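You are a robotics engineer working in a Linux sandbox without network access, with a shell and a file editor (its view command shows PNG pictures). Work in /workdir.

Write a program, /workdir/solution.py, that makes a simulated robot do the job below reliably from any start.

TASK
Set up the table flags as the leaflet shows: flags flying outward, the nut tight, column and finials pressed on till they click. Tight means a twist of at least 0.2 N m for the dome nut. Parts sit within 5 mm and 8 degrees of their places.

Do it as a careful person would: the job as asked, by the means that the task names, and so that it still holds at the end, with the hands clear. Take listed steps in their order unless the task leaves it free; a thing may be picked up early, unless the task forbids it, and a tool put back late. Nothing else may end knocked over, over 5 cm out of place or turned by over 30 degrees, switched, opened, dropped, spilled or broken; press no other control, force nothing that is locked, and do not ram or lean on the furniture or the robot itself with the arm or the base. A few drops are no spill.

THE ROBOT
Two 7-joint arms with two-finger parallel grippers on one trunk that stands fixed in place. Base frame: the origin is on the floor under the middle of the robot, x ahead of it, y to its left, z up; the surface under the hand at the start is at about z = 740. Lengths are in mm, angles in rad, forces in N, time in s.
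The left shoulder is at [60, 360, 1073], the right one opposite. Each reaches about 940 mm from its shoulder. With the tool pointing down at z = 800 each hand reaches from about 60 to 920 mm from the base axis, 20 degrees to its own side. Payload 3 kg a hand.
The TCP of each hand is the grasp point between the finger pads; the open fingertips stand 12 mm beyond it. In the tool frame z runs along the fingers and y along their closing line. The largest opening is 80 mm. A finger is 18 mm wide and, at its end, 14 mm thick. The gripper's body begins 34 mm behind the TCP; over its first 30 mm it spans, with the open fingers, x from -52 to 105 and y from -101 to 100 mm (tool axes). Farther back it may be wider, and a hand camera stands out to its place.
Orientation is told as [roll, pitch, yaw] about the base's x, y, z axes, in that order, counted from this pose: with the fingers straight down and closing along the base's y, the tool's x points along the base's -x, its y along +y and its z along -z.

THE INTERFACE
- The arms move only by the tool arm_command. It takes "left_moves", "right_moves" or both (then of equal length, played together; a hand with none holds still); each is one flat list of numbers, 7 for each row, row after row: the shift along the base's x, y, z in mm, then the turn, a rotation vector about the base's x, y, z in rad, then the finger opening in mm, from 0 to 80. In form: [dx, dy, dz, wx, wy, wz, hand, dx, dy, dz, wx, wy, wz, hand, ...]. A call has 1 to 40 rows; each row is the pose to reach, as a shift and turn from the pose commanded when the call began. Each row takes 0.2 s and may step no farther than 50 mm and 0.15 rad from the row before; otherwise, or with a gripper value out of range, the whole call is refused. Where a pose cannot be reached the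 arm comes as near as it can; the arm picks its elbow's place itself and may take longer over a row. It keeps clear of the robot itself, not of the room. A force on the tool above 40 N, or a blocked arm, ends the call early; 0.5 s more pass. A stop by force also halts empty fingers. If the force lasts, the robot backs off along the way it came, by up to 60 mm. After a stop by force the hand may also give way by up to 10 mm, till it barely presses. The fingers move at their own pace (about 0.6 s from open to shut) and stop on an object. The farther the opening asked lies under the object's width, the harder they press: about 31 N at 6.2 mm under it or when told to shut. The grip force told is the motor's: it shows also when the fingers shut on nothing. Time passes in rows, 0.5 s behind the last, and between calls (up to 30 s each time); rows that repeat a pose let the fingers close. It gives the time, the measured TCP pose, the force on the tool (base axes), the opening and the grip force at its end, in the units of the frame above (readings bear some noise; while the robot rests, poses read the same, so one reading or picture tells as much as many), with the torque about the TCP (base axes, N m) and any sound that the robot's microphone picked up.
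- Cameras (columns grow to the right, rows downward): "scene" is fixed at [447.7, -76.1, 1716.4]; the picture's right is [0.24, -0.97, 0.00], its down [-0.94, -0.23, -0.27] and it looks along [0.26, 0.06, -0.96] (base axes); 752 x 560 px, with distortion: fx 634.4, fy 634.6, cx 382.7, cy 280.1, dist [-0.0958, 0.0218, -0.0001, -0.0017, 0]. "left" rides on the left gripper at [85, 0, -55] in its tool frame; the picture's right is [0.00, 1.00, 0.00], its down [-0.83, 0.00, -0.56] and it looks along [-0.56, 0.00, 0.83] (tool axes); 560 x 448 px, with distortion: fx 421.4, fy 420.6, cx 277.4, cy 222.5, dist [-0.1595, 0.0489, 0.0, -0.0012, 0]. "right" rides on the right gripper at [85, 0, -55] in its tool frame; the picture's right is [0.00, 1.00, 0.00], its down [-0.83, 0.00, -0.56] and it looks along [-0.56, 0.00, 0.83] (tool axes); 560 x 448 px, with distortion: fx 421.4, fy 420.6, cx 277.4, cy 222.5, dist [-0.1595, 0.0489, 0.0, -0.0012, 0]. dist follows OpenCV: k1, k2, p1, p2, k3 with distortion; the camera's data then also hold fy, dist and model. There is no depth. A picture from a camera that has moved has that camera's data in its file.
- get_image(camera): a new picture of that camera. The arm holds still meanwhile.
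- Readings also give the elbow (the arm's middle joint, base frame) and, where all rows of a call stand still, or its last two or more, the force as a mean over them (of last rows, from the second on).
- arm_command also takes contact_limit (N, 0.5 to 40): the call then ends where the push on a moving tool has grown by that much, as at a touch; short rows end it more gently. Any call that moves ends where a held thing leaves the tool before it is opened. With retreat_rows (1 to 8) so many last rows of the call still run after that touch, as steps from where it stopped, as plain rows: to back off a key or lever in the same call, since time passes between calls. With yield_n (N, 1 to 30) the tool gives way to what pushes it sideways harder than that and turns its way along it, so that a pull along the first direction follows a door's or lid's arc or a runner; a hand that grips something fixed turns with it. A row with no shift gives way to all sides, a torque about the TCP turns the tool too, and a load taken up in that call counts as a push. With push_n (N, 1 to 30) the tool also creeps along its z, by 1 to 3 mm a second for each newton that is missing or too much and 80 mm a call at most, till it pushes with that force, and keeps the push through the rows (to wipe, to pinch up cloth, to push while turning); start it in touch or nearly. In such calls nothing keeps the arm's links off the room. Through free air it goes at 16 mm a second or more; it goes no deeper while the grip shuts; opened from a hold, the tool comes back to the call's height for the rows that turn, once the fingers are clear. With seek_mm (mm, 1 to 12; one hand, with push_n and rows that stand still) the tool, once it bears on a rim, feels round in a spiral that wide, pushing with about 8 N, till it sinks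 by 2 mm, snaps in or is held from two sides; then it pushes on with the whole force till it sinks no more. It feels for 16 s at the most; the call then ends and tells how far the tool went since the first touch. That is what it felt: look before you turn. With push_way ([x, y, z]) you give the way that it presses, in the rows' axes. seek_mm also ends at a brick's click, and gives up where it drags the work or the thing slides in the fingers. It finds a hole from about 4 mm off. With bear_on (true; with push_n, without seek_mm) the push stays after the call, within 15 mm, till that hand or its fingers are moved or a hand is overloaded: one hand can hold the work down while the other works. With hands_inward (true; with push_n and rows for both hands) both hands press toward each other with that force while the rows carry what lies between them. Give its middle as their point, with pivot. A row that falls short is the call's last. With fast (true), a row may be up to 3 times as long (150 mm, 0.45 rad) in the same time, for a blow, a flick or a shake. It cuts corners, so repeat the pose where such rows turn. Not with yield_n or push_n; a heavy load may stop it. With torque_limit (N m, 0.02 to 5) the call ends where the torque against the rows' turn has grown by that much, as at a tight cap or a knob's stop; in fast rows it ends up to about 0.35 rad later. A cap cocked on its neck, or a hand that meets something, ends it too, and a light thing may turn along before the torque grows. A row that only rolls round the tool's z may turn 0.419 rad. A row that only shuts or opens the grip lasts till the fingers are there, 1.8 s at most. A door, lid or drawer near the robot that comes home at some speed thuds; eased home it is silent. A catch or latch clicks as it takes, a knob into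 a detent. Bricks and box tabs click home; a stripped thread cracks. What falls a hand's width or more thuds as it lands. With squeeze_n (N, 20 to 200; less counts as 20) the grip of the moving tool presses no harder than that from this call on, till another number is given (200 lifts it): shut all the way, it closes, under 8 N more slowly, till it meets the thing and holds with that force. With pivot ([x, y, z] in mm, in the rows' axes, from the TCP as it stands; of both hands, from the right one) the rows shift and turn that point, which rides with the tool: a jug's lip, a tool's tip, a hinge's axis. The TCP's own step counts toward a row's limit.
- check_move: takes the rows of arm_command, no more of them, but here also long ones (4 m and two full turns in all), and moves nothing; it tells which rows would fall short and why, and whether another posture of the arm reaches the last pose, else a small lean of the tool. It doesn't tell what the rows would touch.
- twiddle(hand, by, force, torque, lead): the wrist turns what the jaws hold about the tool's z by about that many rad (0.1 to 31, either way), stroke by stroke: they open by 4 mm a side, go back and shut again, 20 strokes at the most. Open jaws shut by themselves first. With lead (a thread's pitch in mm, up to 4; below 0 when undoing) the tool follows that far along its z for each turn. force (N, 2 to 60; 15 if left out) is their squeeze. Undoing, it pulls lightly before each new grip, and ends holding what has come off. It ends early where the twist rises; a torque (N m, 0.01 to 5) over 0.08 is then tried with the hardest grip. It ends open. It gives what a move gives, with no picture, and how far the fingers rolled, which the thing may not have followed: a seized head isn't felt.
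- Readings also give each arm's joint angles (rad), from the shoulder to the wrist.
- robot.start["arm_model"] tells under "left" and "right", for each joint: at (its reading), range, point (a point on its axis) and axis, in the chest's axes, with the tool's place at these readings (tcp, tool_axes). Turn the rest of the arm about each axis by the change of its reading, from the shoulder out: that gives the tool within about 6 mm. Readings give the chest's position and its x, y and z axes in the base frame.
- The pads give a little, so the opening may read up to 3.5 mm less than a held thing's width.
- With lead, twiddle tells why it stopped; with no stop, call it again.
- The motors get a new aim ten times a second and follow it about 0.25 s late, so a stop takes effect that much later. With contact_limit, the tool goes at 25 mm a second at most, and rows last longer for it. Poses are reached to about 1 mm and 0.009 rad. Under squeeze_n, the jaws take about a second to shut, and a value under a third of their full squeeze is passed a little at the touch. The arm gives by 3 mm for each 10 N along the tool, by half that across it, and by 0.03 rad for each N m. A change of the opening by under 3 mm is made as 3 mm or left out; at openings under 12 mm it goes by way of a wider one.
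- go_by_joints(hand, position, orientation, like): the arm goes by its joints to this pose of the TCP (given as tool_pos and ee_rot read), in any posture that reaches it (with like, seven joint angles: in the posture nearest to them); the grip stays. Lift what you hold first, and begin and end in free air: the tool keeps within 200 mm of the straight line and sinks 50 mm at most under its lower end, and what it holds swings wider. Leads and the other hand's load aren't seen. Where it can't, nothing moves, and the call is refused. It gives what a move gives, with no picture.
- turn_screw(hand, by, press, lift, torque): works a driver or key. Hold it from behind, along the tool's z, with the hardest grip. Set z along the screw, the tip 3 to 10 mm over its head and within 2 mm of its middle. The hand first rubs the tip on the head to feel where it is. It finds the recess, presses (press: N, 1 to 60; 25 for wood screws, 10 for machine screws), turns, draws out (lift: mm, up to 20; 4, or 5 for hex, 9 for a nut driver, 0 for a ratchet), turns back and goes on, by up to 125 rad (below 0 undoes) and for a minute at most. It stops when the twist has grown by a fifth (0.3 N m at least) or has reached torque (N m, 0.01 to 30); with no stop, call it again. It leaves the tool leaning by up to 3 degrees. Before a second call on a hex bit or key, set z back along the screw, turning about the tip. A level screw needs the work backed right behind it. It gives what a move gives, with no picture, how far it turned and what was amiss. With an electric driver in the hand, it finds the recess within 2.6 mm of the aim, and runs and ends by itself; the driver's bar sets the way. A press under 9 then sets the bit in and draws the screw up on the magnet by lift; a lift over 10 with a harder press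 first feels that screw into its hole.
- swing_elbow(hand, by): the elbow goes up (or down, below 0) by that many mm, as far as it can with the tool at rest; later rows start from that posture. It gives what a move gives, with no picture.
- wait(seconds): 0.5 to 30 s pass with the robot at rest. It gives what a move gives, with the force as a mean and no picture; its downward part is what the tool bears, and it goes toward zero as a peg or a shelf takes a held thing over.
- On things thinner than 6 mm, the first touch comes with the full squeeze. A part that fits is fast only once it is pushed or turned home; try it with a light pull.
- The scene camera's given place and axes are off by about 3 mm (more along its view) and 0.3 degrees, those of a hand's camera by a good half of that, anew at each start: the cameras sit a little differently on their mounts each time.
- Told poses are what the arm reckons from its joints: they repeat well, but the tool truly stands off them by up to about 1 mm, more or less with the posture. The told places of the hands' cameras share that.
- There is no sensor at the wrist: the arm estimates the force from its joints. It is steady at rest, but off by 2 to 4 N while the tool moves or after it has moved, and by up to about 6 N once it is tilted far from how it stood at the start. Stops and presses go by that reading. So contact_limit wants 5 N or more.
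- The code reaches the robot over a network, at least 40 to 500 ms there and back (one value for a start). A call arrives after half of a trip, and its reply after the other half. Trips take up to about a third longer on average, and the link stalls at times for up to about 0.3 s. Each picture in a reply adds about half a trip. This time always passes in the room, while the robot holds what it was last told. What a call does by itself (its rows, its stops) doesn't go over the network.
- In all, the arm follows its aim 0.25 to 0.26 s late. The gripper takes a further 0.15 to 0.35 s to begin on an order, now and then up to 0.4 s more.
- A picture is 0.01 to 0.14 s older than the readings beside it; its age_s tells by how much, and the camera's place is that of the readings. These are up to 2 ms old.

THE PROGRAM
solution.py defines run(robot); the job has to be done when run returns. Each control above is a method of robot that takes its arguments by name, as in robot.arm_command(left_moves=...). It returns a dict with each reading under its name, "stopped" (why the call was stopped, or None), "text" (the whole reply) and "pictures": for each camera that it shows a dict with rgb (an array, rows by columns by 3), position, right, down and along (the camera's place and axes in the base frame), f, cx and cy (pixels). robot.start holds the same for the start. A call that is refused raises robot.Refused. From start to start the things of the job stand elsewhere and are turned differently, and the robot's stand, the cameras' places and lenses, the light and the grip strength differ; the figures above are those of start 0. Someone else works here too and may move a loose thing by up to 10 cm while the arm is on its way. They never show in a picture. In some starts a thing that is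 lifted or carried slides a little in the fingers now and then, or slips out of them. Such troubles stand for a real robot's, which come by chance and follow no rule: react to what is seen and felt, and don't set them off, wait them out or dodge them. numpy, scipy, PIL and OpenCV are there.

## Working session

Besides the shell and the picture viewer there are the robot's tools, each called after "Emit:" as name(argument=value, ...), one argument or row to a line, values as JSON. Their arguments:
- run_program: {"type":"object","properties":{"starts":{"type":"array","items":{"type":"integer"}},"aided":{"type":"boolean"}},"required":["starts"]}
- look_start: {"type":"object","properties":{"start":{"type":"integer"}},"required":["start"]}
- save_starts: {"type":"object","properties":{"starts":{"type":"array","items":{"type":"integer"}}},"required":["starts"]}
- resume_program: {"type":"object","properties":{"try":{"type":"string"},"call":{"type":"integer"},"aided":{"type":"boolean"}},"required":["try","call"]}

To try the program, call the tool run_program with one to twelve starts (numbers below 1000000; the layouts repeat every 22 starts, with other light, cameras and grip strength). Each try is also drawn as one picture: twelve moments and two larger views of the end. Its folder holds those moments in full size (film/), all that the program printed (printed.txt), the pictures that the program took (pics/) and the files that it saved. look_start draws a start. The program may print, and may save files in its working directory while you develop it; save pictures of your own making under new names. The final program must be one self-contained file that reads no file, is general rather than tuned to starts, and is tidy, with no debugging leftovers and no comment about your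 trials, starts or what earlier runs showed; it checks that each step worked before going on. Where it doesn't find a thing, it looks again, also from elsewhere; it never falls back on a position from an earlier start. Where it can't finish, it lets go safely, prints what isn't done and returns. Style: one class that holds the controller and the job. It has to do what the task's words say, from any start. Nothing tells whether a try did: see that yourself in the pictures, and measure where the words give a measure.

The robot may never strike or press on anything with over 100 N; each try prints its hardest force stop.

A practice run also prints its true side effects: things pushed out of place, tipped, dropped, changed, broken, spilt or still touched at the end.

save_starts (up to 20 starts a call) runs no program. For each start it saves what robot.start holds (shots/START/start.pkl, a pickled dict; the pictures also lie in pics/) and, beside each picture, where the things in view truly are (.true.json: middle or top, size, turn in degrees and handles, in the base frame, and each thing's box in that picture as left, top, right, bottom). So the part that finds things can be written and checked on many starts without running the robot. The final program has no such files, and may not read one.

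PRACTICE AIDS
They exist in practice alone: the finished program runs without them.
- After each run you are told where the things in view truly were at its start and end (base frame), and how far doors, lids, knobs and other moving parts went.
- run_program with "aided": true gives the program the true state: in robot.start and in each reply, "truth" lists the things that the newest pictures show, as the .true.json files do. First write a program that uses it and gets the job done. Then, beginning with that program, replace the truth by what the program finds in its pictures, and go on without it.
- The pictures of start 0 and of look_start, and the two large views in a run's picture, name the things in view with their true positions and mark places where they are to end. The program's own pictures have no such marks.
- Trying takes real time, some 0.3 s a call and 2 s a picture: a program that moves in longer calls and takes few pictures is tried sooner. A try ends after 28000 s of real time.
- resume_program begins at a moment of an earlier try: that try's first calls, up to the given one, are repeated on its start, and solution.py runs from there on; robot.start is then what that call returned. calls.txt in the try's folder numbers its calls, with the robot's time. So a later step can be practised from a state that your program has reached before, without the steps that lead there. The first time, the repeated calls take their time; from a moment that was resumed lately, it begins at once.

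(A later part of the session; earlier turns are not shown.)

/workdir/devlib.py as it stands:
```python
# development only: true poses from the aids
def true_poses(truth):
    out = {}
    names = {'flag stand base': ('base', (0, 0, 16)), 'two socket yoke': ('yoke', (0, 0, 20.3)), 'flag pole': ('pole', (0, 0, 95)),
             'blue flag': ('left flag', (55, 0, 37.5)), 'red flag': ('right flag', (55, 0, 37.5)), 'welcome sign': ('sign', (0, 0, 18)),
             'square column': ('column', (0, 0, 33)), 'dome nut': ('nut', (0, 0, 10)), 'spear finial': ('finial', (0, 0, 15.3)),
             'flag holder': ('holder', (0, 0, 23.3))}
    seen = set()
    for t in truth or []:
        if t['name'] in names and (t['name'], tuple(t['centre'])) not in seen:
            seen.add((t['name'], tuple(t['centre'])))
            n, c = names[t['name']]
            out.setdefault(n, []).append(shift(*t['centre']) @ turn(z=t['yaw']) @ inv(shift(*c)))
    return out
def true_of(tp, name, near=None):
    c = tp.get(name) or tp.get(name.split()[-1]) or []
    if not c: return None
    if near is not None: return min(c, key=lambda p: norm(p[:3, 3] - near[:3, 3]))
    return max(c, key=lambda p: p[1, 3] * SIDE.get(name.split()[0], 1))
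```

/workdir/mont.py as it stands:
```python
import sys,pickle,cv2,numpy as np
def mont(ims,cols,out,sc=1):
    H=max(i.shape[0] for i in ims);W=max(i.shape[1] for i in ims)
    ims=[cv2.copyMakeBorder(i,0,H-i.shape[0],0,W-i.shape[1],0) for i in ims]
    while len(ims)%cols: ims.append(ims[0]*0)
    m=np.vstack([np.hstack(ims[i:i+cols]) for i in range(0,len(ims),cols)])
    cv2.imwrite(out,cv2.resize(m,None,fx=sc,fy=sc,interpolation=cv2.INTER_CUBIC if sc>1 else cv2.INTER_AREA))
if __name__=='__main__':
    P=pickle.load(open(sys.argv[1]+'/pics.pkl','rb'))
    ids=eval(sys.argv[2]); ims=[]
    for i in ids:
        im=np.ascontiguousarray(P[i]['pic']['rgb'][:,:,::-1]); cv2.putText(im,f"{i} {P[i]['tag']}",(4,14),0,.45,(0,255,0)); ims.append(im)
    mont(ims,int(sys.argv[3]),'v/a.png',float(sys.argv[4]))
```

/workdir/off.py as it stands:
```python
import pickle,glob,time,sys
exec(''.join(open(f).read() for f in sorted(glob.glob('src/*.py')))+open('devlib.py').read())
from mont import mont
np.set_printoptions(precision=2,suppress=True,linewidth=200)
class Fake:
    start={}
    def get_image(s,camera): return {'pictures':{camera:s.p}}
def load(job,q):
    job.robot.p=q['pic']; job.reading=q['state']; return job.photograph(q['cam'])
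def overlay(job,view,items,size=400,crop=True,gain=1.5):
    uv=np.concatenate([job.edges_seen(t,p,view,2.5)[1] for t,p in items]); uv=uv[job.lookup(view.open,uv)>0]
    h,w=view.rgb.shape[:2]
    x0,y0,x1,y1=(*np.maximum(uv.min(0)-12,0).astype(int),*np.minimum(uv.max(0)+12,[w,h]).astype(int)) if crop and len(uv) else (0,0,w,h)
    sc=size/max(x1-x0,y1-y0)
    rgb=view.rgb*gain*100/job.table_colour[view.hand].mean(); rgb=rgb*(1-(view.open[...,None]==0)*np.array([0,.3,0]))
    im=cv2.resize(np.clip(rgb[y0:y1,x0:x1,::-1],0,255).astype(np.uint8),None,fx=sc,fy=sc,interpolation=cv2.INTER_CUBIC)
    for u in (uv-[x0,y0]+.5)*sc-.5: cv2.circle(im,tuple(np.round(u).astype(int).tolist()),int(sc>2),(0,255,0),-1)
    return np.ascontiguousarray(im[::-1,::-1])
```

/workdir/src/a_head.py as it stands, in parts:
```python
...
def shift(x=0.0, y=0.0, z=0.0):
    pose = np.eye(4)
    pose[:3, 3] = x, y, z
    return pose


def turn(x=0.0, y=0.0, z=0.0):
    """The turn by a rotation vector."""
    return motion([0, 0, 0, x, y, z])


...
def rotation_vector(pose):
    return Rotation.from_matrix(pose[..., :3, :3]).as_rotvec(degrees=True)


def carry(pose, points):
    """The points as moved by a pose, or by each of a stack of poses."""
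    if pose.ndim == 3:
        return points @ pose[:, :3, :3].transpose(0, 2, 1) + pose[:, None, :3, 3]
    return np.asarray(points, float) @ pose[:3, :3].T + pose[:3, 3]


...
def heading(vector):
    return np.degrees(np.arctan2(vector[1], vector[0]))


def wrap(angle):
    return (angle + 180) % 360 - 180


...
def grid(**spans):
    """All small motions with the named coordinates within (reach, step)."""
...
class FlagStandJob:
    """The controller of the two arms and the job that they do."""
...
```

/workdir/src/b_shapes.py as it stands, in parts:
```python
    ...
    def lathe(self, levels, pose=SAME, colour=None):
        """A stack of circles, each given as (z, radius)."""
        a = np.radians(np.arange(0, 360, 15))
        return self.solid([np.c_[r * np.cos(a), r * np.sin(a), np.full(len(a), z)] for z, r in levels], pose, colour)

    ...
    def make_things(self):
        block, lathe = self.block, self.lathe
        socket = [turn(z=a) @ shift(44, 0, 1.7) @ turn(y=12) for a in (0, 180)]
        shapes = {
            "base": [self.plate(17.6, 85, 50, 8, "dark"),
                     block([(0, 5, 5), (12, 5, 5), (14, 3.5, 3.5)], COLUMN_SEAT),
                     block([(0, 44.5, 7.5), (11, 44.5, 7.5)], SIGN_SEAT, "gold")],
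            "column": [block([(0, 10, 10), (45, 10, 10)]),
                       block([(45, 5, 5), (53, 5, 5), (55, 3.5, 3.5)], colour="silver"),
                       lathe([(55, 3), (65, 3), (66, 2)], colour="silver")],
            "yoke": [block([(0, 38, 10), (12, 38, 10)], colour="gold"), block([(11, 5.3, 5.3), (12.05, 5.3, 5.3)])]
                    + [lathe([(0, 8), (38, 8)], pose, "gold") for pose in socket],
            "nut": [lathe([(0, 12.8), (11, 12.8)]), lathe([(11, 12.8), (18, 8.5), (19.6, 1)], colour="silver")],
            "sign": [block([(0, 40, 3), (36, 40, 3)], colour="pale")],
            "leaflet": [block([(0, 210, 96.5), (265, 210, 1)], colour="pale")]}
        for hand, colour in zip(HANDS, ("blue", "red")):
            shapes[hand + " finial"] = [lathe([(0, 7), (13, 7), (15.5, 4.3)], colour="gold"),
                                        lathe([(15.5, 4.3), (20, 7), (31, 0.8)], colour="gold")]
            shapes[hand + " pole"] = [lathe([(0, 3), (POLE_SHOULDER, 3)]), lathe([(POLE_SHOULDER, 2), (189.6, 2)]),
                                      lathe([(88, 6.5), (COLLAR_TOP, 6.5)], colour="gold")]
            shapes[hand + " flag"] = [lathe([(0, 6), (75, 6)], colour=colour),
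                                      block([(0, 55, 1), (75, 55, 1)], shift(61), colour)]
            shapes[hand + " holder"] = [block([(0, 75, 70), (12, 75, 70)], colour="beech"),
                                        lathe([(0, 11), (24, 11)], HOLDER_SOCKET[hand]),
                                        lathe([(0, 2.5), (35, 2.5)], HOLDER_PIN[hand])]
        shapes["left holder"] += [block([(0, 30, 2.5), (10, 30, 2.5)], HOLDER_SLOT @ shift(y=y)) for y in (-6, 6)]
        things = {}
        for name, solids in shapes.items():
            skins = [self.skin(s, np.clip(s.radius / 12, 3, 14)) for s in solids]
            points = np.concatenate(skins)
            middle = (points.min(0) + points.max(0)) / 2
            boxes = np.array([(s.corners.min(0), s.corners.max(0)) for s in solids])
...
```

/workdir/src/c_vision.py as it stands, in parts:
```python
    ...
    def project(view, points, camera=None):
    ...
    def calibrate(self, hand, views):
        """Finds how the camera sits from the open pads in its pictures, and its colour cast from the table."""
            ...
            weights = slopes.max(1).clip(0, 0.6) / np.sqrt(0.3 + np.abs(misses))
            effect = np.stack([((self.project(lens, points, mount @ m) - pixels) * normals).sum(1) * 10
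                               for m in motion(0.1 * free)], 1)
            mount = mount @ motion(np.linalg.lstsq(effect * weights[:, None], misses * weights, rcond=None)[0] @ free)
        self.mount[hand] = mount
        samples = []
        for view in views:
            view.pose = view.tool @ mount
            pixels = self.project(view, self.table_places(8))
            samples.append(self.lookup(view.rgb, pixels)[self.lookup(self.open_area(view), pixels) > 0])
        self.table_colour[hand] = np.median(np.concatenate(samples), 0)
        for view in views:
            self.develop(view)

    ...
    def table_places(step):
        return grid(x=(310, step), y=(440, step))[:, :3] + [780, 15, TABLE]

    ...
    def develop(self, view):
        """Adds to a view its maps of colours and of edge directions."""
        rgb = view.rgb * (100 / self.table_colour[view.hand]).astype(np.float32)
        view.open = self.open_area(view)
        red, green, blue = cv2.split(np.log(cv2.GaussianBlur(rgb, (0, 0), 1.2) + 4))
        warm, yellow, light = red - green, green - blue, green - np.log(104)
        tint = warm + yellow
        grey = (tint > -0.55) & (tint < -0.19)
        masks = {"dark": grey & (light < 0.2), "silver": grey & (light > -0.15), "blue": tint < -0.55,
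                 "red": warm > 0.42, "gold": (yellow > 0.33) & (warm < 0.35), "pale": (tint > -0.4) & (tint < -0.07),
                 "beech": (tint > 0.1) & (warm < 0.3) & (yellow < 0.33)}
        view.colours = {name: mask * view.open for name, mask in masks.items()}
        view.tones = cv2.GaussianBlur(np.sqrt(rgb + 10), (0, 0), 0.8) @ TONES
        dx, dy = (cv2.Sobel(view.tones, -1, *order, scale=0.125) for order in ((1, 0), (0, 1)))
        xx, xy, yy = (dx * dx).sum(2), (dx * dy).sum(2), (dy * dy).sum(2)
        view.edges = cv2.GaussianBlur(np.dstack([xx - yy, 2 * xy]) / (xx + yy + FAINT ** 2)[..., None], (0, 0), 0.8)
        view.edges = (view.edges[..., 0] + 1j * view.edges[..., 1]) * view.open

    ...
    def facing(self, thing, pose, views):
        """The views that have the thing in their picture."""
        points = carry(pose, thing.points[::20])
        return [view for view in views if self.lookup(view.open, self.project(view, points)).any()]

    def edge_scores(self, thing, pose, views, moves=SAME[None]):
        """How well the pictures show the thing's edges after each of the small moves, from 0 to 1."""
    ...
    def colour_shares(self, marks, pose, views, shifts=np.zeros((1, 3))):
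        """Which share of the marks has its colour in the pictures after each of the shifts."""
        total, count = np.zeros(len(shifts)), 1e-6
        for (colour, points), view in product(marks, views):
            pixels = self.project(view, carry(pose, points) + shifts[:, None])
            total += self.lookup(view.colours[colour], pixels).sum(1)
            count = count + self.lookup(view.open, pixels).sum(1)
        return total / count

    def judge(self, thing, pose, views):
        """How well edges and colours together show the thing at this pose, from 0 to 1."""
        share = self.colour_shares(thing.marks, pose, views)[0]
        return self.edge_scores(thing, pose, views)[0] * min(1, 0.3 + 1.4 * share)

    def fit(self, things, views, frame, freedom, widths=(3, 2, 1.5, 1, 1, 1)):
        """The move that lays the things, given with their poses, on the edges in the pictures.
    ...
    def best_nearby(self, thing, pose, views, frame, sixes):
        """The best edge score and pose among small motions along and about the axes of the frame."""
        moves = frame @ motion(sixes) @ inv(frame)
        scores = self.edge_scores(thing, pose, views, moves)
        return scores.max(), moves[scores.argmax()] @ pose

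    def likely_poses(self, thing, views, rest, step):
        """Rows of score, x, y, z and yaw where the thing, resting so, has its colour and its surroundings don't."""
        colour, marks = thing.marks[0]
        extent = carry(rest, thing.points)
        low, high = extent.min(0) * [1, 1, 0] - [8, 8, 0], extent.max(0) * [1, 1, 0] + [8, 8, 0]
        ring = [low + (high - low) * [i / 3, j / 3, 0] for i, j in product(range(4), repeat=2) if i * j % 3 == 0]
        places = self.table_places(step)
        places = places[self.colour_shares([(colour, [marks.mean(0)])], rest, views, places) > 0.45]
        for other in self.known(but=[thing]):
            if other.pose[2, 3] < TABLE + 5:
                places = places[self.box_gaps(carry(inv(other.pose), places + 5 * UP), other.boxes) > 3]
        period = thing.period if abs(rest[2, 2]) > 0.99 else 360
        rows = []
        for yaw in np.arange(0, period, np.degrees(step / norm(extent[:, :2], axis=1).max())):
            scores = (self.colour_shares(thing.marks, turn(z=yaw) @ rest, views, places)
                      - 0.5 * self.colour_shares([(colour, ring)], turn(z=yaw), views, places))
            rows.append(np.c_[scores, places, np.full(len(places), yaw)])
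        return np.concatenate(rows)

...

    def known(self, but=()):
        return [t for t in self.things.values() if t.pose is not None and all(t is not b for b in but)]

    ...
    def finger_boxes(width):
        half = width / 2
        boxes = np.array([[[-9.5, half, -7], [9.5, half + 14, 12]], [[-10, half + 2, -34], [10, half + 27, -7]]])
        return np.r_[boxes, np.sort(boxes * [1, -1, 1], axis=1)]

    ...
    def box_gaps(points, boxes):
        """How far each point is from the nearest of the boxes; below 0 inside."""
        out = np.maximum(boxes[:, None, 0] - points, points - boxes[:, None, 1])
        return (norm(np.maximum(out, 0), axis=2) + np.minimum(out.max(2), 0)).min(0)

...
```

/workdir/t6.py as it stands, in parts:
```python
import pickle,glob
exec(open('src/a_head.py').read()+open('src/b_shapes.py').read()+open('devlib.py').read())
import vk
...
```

View /workdir/v/a.png

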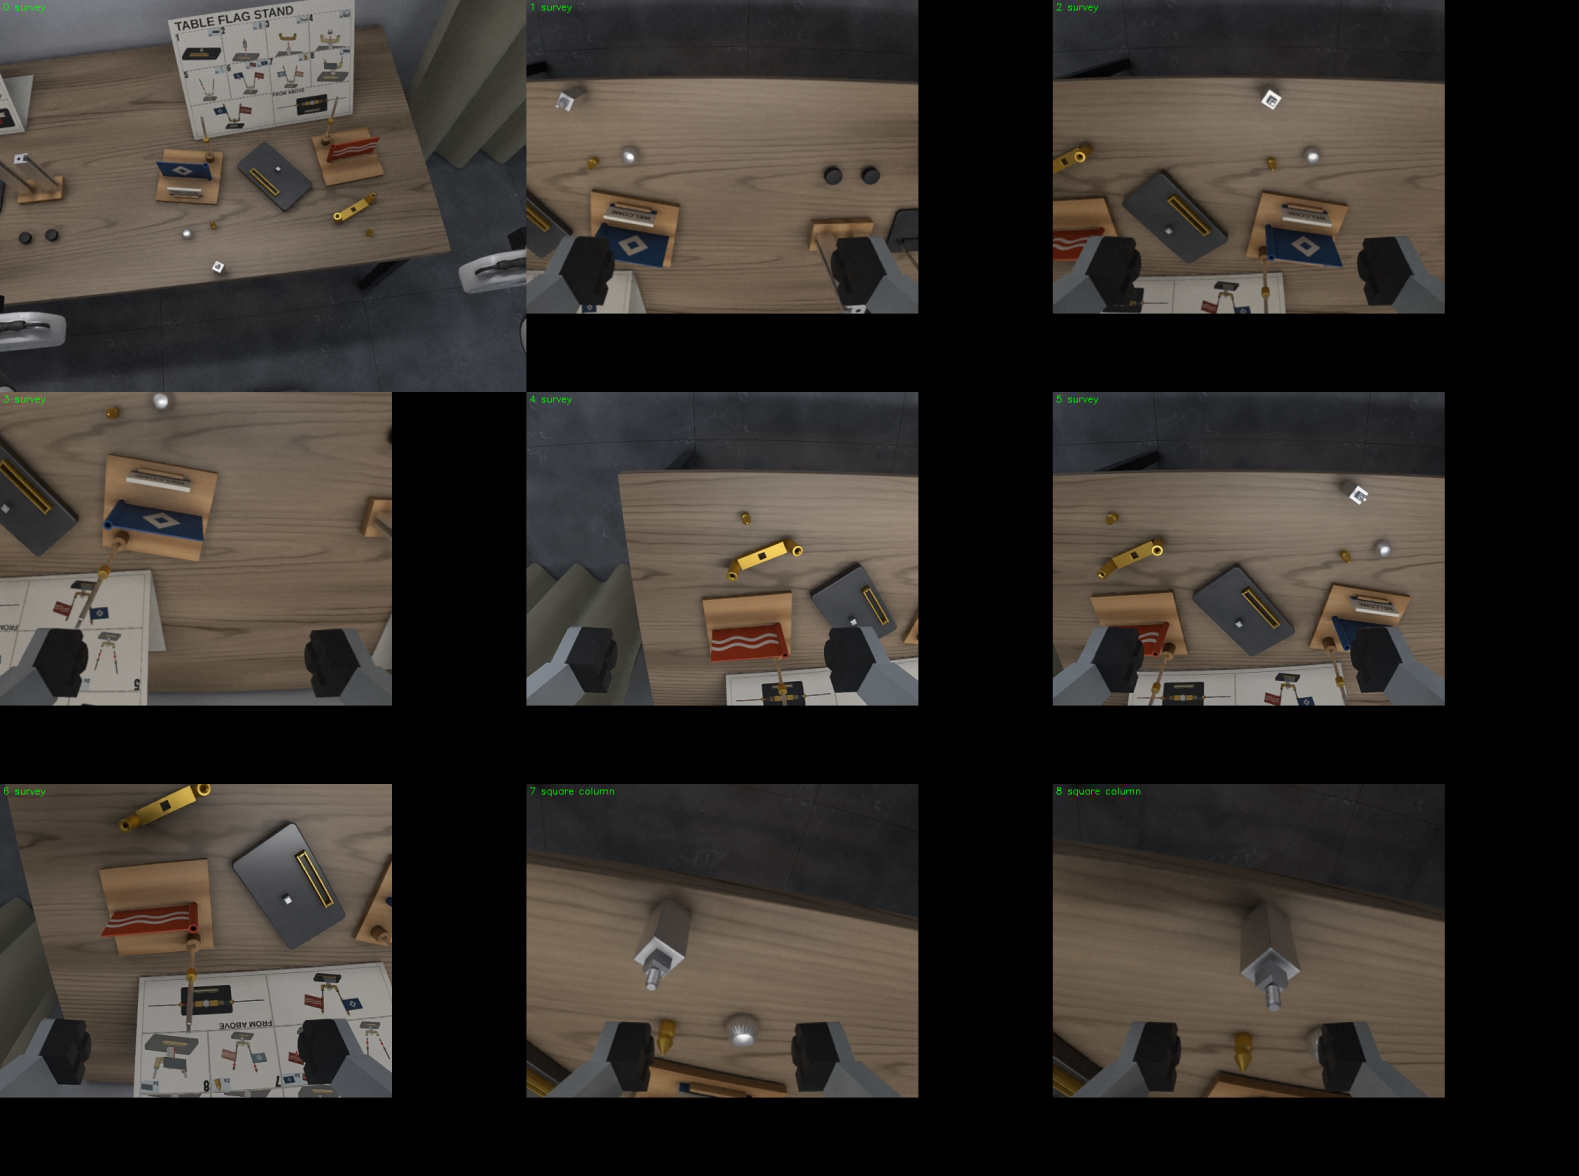

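```bash
cd /workdir && python3 - <<'EOF'
s=open('src/c_vision.py').read()
a=s.index('    def likely_poses'); b=s.index('    def known')
s=s[:a]+'''    def likely_poses(self, thing, views, rest, places, yaws):
        """Rows of score, x, y, z and yaw where the thing, resting so, has its colour and its surroundings don't."""
        colour, marks = thing.marks[0]
        extent = carry(rest, thing.points)
        low, high = extent.min(0) - [8, 8, 0], extent.max(0) + [8, 8, 0]
        ring = [low + (high - low) * [i / 3, j / 3, 0] for i, j in product(range(4), repeat=2) if i * j % 3 == 0]
        places = places[self.colour_shares([(colour, [marks.mean(0)])], rest, views, places) > 0.4]
        for other in self.known(but=[thing]):
            places = places[self.gaps_to(other, places + (low[2] + 5) * UP) > 2]
        rows = []
        for yaw in yaws:
            scores = (self.colour_shares(thing.marks, turn(z=yaw) @ rest, views, places)
                      - 0.7 * self.colour_shares([(colour, ring)], turn(z=yaw), views, places))
            rows.append(np.c_[scores, places, np.full(len(places), yaw)])
        return np.concatenate(rows)

    def search(self, thing, views, rests=(SAME,), around=SAME, reach=np.inf, swing=180):
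        """The best score and pose of a thing that rests on the table in one of the given ways."""
        step = np.clip(thing.radius / 12, 3, 16)
        places = self.table_places(step)
        places = places[(norm((places - around[:3, 3])[:, :2], axis=1) < reach) & (places[:, 0] < 950 + thing.radius)]
        found = []
        for rest in rests:
            rest = shift(*-carry(rest, thing.marks[0][1].mean(0))[:2]) @ rest
            notch = np.degrees(step / norm(carry(rest, thing.points)[:, :2], axis=1).max())
            half = min(swing, thing.period / 2 if abs(rest[2, 2]) > 0.99 else 180)
            rows = self.likely_poses(thing, views, rest, places, heading(around[:, 0]) + np.arange(-half, half, notch))
            near = grid(x=(1.6 * step, 0.4 * step), y=(1.6 * step, 0.4 * step), rz=(min(half, 1.2 * notch), 0.4 * notch))
            for _ in range(12):
                if not len(rows):
                    break
                _, *place, yaw = rows[rows[:, 0].argmax()]
                found.append(self.best_nearby(thing, shift(*place) @ turn(z=yaw) @ rest, views, shift(*place), near))
                rows = rows[(norm(rows[:, 1:4] - place, axis=1) > 2.1 * step)
                            | (np.abs(wrap(rows[:, 4] - yaw)) > 1.5 * notch)]
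        poses = [self.fit([(thing, pose)], views, shift(*pose[:3, 3]), ON_TABLE) @ pose
                 for _, pose in sorted(found, key=first, reverse=True)[:3]]
        return max(((self.judge(thing, pose, views), pose) for pose in poses), key=first, default=(0, None))

    def gaps_to(self, thing, points):
        return self.box_gaps(carry(inv(thing.pose), points), thing.boxes)

'''+s[b:]
s=s.replace("total, count = np.zeros(len(shifts)), 1e-6","total, count = np.zeros(len(shifts)), 0.25 * sum(len(points) for _, points in marks)")
s=s.replace("grid(x=(310, step), y=(440, step))[:, :3] + [780, 15, TABLE]","grid(x=(340, step), y=(460, step))[:, :3] + [810, 15, TABLE]")
s=s.replace("[[-10, half + 2, -34], [10, half + 27, -7]]","[[-12, half, -34], [12, half + 27, -7]]")
s=s.replace("pixels = self.project(view, self.table_places(8))","pixels = self.project(view, grid(x=(170, 8), y=(340, 8))[:, :3] + [690, 20, TABLE])")
open('src/c_vision.py','w').write(s)
s=open('src/b_shapes.py').read()
s=s.replace("lathe([(0, 11), (24, 11)]","lathe([(0, 9), (24, 9)]")
open('src/b_shapes.py','w').write(s)
EOF
cat > t7.py <<'EOF'
from off import *
for d in sorted(glob.glob('runs/013*')):
    job=FlagStandJob(Fake())
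    P=pickle.load(open(d+'/pics.pkl','rb'))[:7]
    tp=true_poses(sum([p['truth'] for p in P],[]))
    V=[load(job,q) for q in P[1:]]
    for h in HANDS: job.calibrate(h,[v for v in V if v.hand==h]); print(d,h,(job.mount[h]-MOUNT)[:3,3],job.table_colour[h])
    for n in ('leaflet','base','left flag','right flag','left holder','right holder','yoke','nut','column','left finial','right finial'):
        k={}
        if n=='leaflet': k=dict(around=shift(1100,0)@turn(z=-90),swing=30)
        if 'flag' in n: k=dict(rests=[shift(z=12)])
        if 'holder' in n: h=n.split()[0]; k=dict(around=job.things[h+' flag'].pose@inv(HOLDER_PIN[h]),swing=30,reach=30)
        t=job.things[n]; t0=time.time(); s,t.pose=job.search(t,V,**k)
        if t.pose is None: print(n,'none'); continue
        T=true_of(tp,n,t.pose)
        if T is None: T=SAME
        print('  ',n.ljust(14),round(s,2),(t.pose-T)[:3,3],round(wrap(heading(t.pose[:,0])-heading(T[:,0])),1),round(time.time()-t0,1))
    mont([overlay(job,v,[(t,t.pose) for t in job.known()],560,False) for v in V],3,'v/'+d[-2:]+'.png')
EOF
python3 t7.py
cat > t8.py <<'EOF'
from off import *
job=FlagStandJob(Fake())
P=pickle.load(open('runs/004_start0/pics.pkl','rb'))
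P=[p for p in P if p['cam']!='scene']
tp=true_poses(sum([p['truth'] for p in P],[]))
V=[load(job,q) for q in P]
for h in HANDS: job.calibrate(h,[v for v in V if v.hand==h]); print(h,(job.mount[h]-MOUNT)[:3,3],job.table_colour[h])
for n,t in job.things.items():
    t.pose=true_of(tp,n)
for n,t in job.things.items():
    if t.pose is None: continue
    T=t.pose; fr=ON_TABLE if t.kind!='pole' else (3,3,.7,2,2,.1)
    t.pose=job.fit([(t,T)],V,T,fr,(6,4,3,2,1.5,1,1,1))@T
    print('  ',n.ljust(14),round(job.judge(t,t.pose,V),2),(t.pose-T)[:3,3],rotation_vector(inv(T)@t.pose))
for h in HANDS:
    for n in ('flag','pole'): M=inv(job.things[h+' holder'].pose)@job.things[h+' '+n].pose; print(h,n,M[:3,3],rotation_vector(M))
M=inv(job.things['left holder'].pose)@job.things['sign'].pose; print(M[:3,3],rotation_vector(M))
mont([overlay(job,V[i],[(t,t.pose) for t in job.known()],840,False) for i in (3,4,12,13)],2,'v/a.png')
EOF
python3 t8.py
```

```text
runs/013_start22 left [-0.29 -0.91  1.57] [106.  91.  75.]
runs/013_start22 right [ 3.2  -0.08 -2.17] [109.  94.  79.]
   leaflet        0.68 [983.14 -74.32 741.27] -85.9 1.2
   base           0.69 [ 0.12 -0.29 -1.6 ] -0.5 2.6
   left flag      0.77 [-0.12 -0.08 -0.67] 0.2 1.1
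   right flag     0.71 [ 0.26 -0.04 -1.24] 0.4 1.2
   left holder    0.61 [-0.56  0.29 -1.23] 0.2 1.3
   right holder   0.67 [-0.04 -0.91 -1.22] 0.4 0.8
   yoke           0.76 [-0.32 -0.88 -0.92] 0.1 0.9
   nut            0.41 [-1.97  0.05 -0.63] -23.6 0.3
   column         0.0 [325.23  -6.58   0.3 ] -173.3 1.0
   left finial    0.61 [-0.61 -0.54 -0.47] -169.7 0.2
   right finial   0.58 [-1.5   0.1  -1.02] 94.2 0.3
runs/013_start25 left [-0.86  0.01  0.52] [109.  94.  82.]
runs/013_start25 right [ 0.74 -0.44  0.12] [102.  90.  79.]
   leaflet        0.79 [1066.5   225.93  741.57] -92.5 1.2
   base           0.69 [-0.95 -0.41 -0.92] 0.3 5.6
   left flag      0.78 [-0.65 -0.23 -0.45] -0.5 0.9
   right flag     0.68 [-1.07 -0.35 -0.3 ] -0.2 1.2
   left holder    0.61 [-0.89  0.56 -0.81] -0.5 0.8
   right holder   0.64 [-1.39  0.41 -0.79] -0.1 1.1
   yoke           0.68 [-1.26 -0.18 -0.3 ] 179.9 0.7
   nut            0.44 [-1.85  0.28 -1.16] -114.1 0.3
   column         -0.04 [ 305.77 -124.45   -0.32] 15.8 1.1
   left finial    0.58 [-1.25 -0.46 -0.4 ] 167.7 0.3
   right finial   0.57 [-1.38  0.48 -0.4 ] 56.5 0.3
runs/013_start27 left [ 0.76  1.16 -2.38] [89. 82. 72.]
runs/013_start27 right [-0.44  0.13 -1.16] [113. 101.  85.]
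   leaflet        0.66 [1048.03  -53.72  741.82] -83.0 1.2
   base           0.65 [ 0.66 -0.66 -0.8 ] 0.3 2.3
   left flag      0.76 [-0.24 -0.45 -0.09] -0.3 0.8
   right flag     0.65 [ 1.32 -1.32 -0.35] 0.0 1.1
   left holder    0.63 [ 0.46 -0.22 -1.34] -0.2 0.7
   right holder   0.62 [ 0.96 -1.78 -1.16] -0.1 0.7
   yoke           0.78 [ 0.52 -0.58 -0.68] -179.7 0.8
   nut            0.42 [ 0.41 -1.43 -1.32] -80.2 0.4
   column         0.19 [ 1.07 -1.48 -1.71] -179.8 1.1
   left finial    0.58 [ 0.97 -0.77 -0.81] -3.7 0.3
   right finial   0.46 [ 0.41 -0.54 -0.94] -69.0 0.4
runs/013_start29 left [-0.89 -0.74 -1.24] [119. 107.  94.]
runs/013_start29 right [ 0.06 -2.01 -1.34] [133. 122. 108.]
   leaflet        0.63 [1006.59  134.06  740.92] -93.9 1.3
   base           0.68 [-0.46 -0.41 -0.6 ] 0.5 3.3
   left flag      0.74 [-0.07 -0.8  -0.71] 0.2 1.0
   right flag     0.67 [ 0.99 -0.9  -0.87] -0.3 1.0
   left holder    0.58 [-0.97 -0.38 -0.73] 0.3 1.1
   right holder   0.64 [ 0.71 -1.16 -1.2 ] -0.3 0.8
   yoke           0.74 [-0.62 -1.11  0.2 ] -0.2 1.1
   nut            0.41 [ 0.18 -1.09 -0.61] -101.8 0.4
   column         -0.05 [ 215.3  -280.88   -0.28] -65.0 1.1
   left finial    0.59 [-0.04 -0.37 -0.43] 142.8 0.3
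   right finial   0.55 [-0.38 -1.33 -0.56] -13.1 0.2
runs/013_start33 left [ 0.67 -0.17  0.92] [115. 102.  89.]
runs/013_start33 right [0.8  2.1  0.74] [104.  85.  71.]
   leaflet        0.76 [1013.47  -33.    741.85] -101.2 1.2
   base           0.7 [-2.2  -0.21 -1.  ] -0.0 3.5
   left flag      0.73 [-1.72  0.58 -0.22] -0.3 1.0
   right flag     0.73 [-1.75 -0.04 -1.24] -0.0 1.3
   left holder    0.57 [-2.14 -0.42 -0.56] -0.1 1.0
   right holder   0.7 [-2.27 -0.37 -1.56] -0.0 0.9
   yoke           0.77 [-2.25  0.37 -0.79] 0.6 0.7
   nut            0.4 [-2.18  0.39 -1.22] 93.0 0.3
   column         -0.04 [ 335.27 -193.78   -0.12] 30.6 1.0
   left finial    0.52 [-2.72  0.26 -0.42] -175.6 0.3
   right finial   0.47 [-2.7   0.56 -0.51] -94.3 0.4
runs/013_start36 left [ 0.97 -0.47 -0.21] [90. 81. 73.]
runs/013_start36 right [-0.91  1.17  0.48] [76. 68. 61.]
   leaflet        0.78 [1047.36  -28.16  743.51] -97.2 1.1
   base           0.68 [-1.47 -1.44 -0.61] -0.1 2.9
   left flag      0.73 [-1.04 -1.07  0.26] -0.6 1.0
   right flag     0.7 [ 0.21 -1.63 -0.51] -0.3 1.3
   left holder    0.59 [-0.52 -0.44 -0.72] -0.4 0.9
   right holder   0.62 [-1.25 -1.29 -1.06] -0.4 0.6
   yoke           0.77 [-0.63 -0.62  0.33] -0.0 1.1
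   nut            0.47 [-2.01 -0.89 -0.78] 104.9 0.2
   column         0.24 [-1.61 -1.54 -0.55] 90.2 1.0
   left finial    0.55 [-1.2  -0.4  -0.52] 86.1 0.3
   right finial   0.49 [-1.33 -1.6  -0.55] 5.2 0.4
left [ 0.16 -0.81 -2.08] [109.  91.  73.]
right [ 0.56 -0.56  1.64] [79. 66. 52.]
   base           0.58 [-0.38  0.08 -0.87] [-0.09 -0.14 -0.54]
   column         0.42 [-0.5   0.46 -0.46] [0.02 0.08 0.22]
   yoke           0.76 [-0.75 -0.38  0.13] [ 0.   -0.1  -0.25]
   nut            0.23 [-1.27  0.67  0.09] [-0.02  0.03 -0.52]
   sign           0.5 [-0.48  0.91 -0.88] [ 0.09 -0.06 -0.19]
   left finial    0.56 [-0.56  0.73 -1.29] [ 0.03 -0.02  2.85]
   left pole      0.61 [-1.39  2.79 -0.31] [-0.21  1.35  0.  ]
   left flag      0.76 [ 0.53  0.85 -0.69] [ 0.   -0.04 -0.06]
   left holder    0.73 [-0.43  1.23 -0.48] [-0.02  0.03  0.15]
   right finial   0.55 [-0.65 -0.29 -0.59] [ 0.01  0.05 -2.63]
   right pole     0.55 [-1.91  1.64  0.22] [-0.46  1.24  0.  ]
   right flag     0.72 [-0.87  0.09  0.51] [0.13 0.14 0.69]
   right holder   0.61 [-1.26 -0.57 -0.27] [-0.17 -0.02  0.32]
left flag [50.04 -4.19 11.61] [  0.01  -0.03 179.78]
left pole [45.13 48.4  12.52] [-0.19  1.31 -0.15]
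right flag [-50.1   -4.82  12.58] [0.31 0.16 0.37]
right pole [-44.88  48.68  12.95] [-0.29  1.26 -0.31]
[  0.09 -51.97  11.88] [ 0.12 -0.09 -0.34]
```

View /workdir/v/a.png

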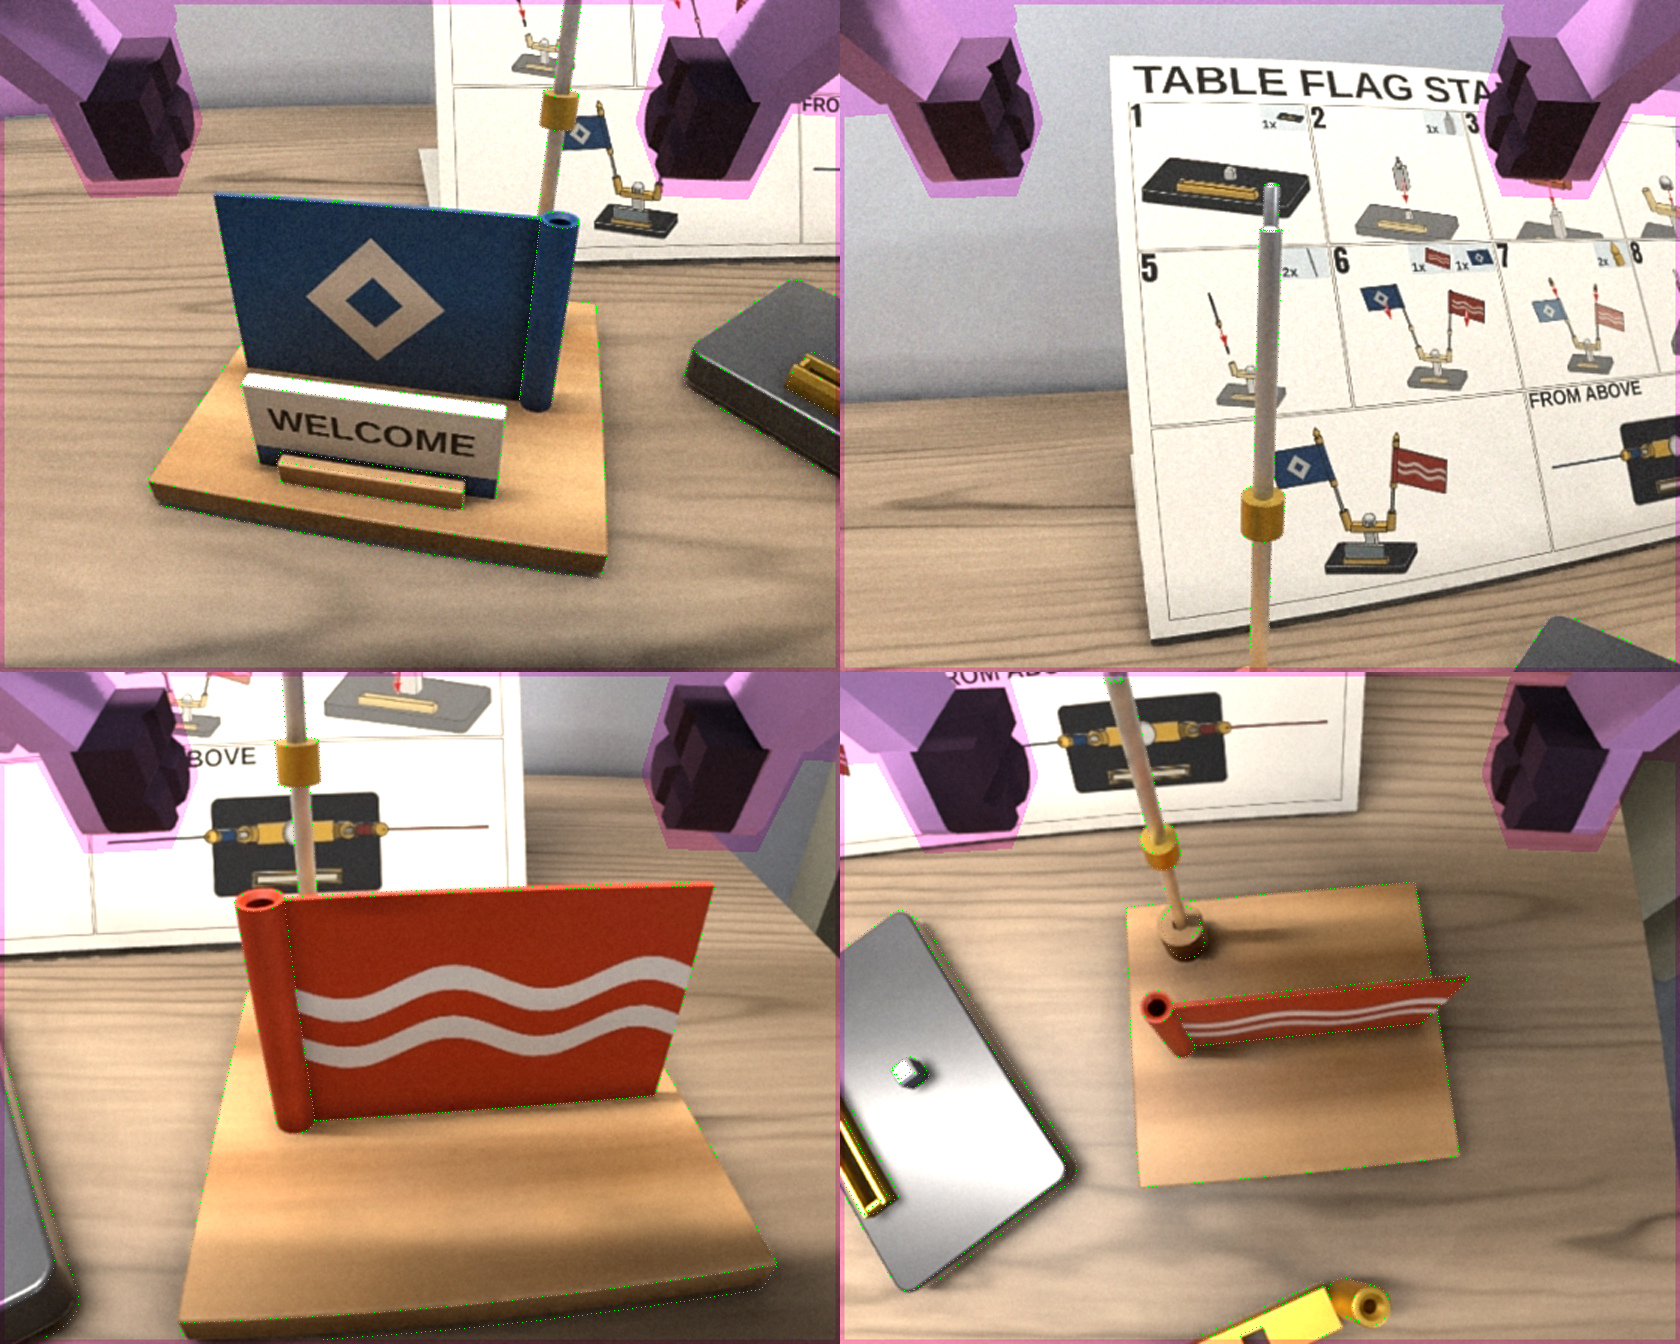

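```bash
cd /workdir && cat >> t8.py <<'EOF'
T=job.things
mont([overlay(job,V[i],[(T[n],T[n].pose)],560,True,1.3) for i,n in ((0,'column'),(1,'column'),(2,'nut'),(2,'left finial'),(8,'base'),(9,'base'),(10,'yoke'),(11,'yoke'),(1,'nut'))],3,'v/a.png')
EOF
python3 t8.py >/dev/null
```

```text
(no output)
```

View /workdir/v/a.png

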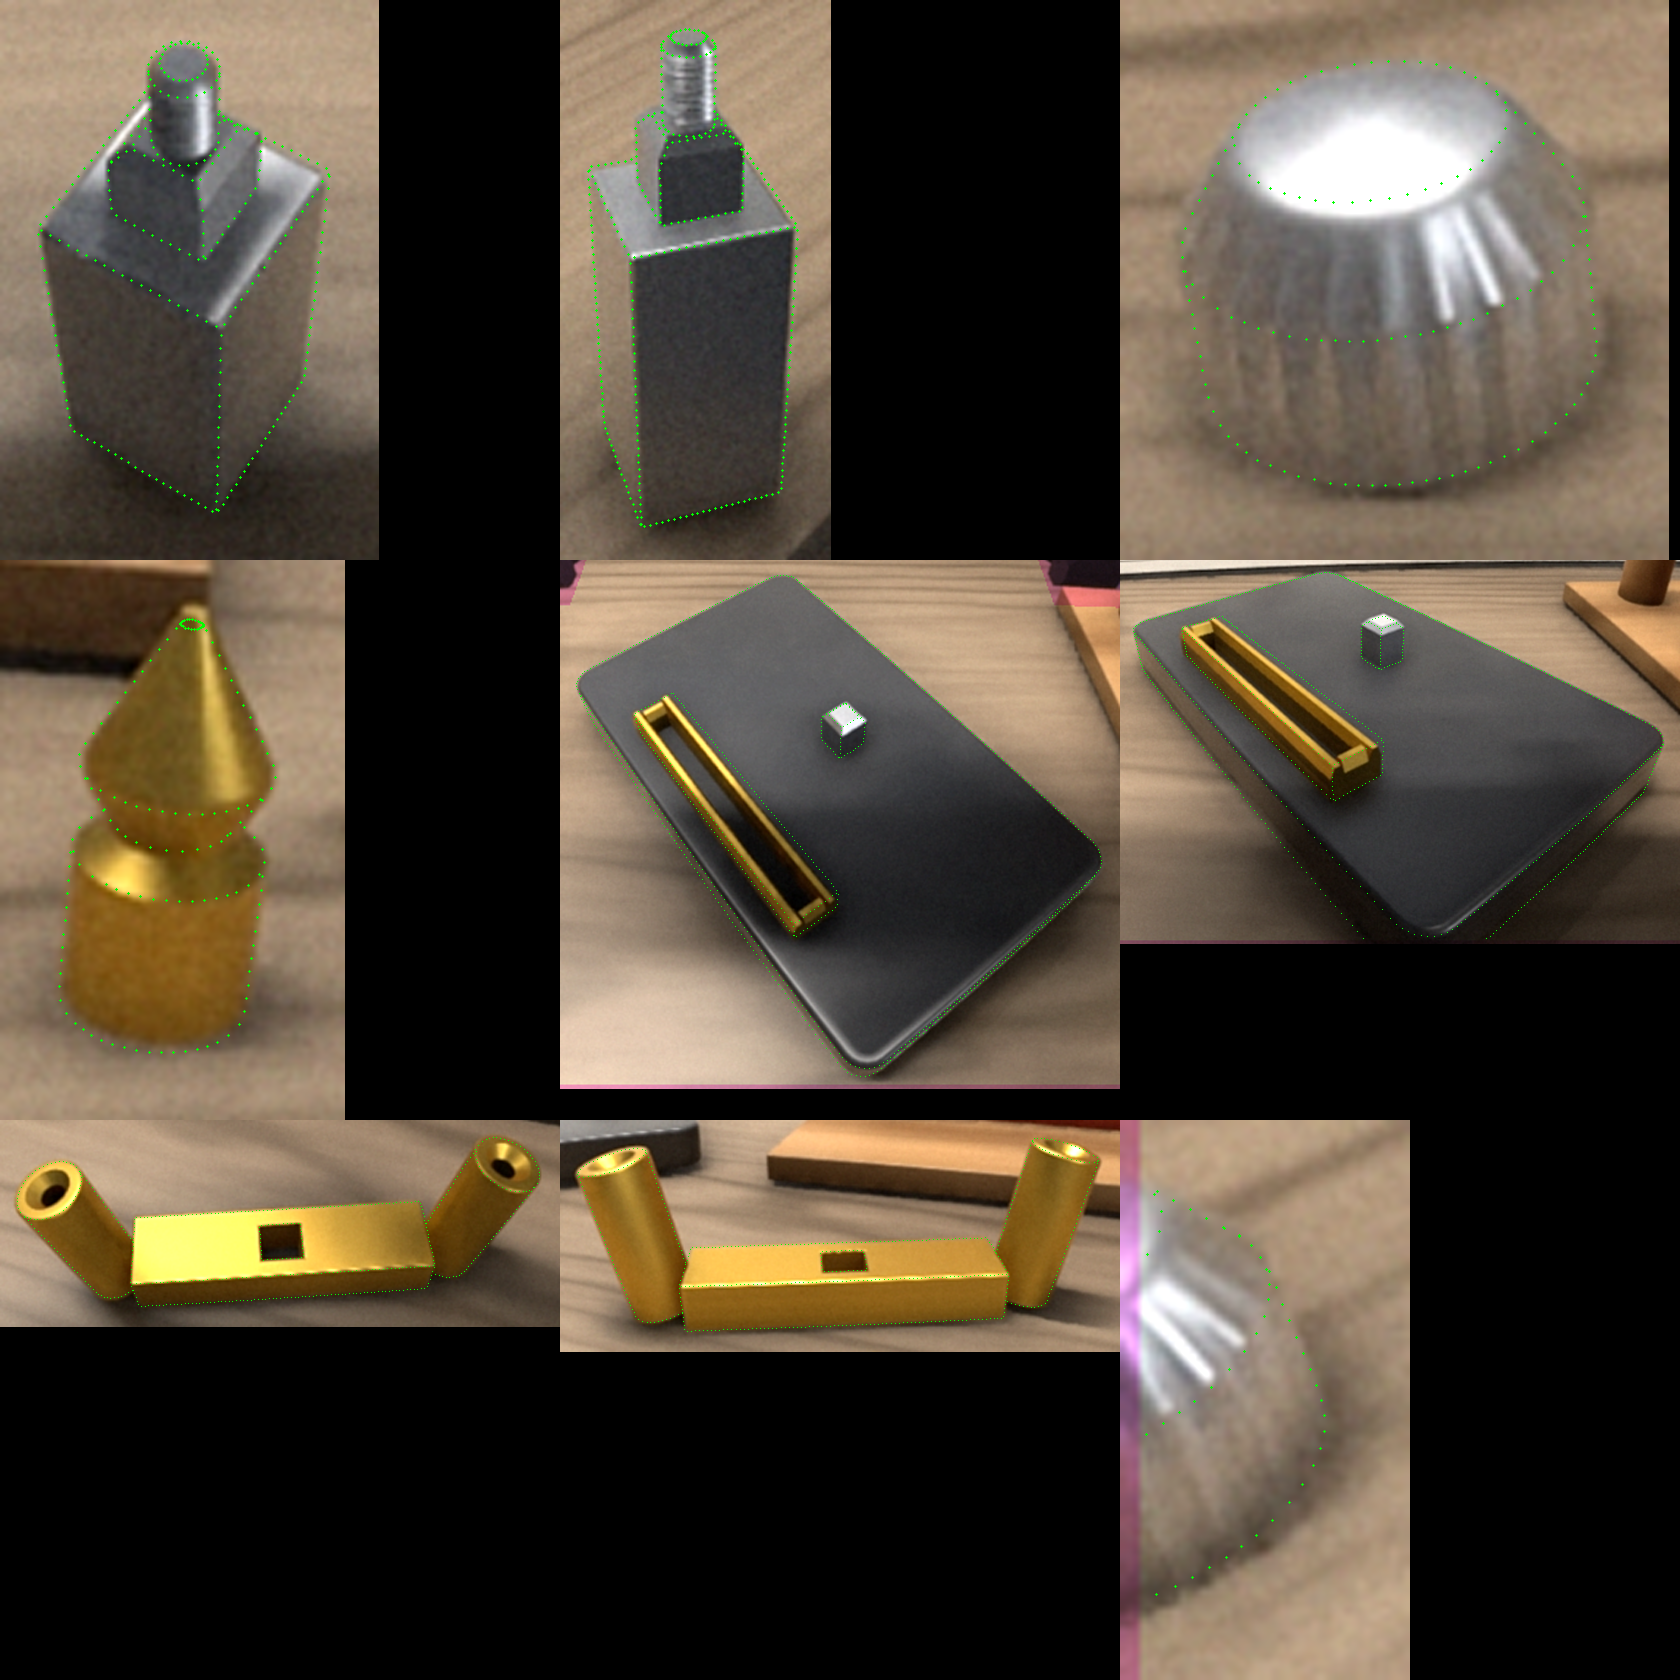

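```bash
cd /workdir && python3 - <<'EOF'
s=open('src/b_shapes.py').read()
s=s.replace('8, "dark")','8, "grey")').replace("[(0, 44.5, 7.5), (11, 44.5, 7.5)]","[(0, 44, 6.5), (11, 44, 6.5)]")
s=s.replace("lathe([(0, 7), (13, 7), (15.5, 4.3)]","lathe([(0, 6.5), (13, 6.5), (15, 4.3)]").replace("lathe([(15.5, 4.3), (20, 7), (31, 0.8)]","lathe([(15, 4.3), (19.5, 7), (31, 0.8)]")
open('src/b_shapes.py','w').write(s)
s=open('src/c_vision.py').read()
s=s.replace('"dark": grey & (light < 0.2)','"grey": grey')
open('src/c_vision.py','w').write(s)
EOF
cat > t9.py <<'EOF'
from off import *
ims=[]
for d in sorted(glob.glob('runs/013*')):
    job=FlagStandJob(Fake())
    P=pickle.load(open(d+'/pics.pkl','rb'))[:7]
    tp=true_poses(sum([p['truth'] for p in P],[]))
    V=[load(job,q) for q in P[1:]]
    for h in HANDS: job.calibrate(h,[v for v in V if v.hand==h])
    t=job.things['column']; T=true_of(tp,'column'); T=job.fit([(t,T)],V,T,ON_TABLE)@T
    print(job.judge(t,T,V),job.edge_scores(t,T,V),job.colour_shares(t.marks,T,V))
    for v in job.facing(t,T,V)[:2]:
        ims.append(overlay(job,v,[(t,T)],260,True,1))
        v.rgb=np.dstack([v.colours['silver'],v.colours['pale'],abs(v.edges)])*200.; ims.append(overlay(job,v,[(t,T)],260,True,1))
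mont(ims,6,'v/a.png')
EOF
python3 t9.py
```

```text
0.448015829712016 [0.45] [0.92]
0.40840221270564175 [0.41] [0.84]
0.18207668596911145 [0.18] [0.89]
0.3538103565759716 [0.35] [0.89]
0.4086650538632508 [0.41] [0.89]
0.24158612318088854 [0.24] [0.94]
```

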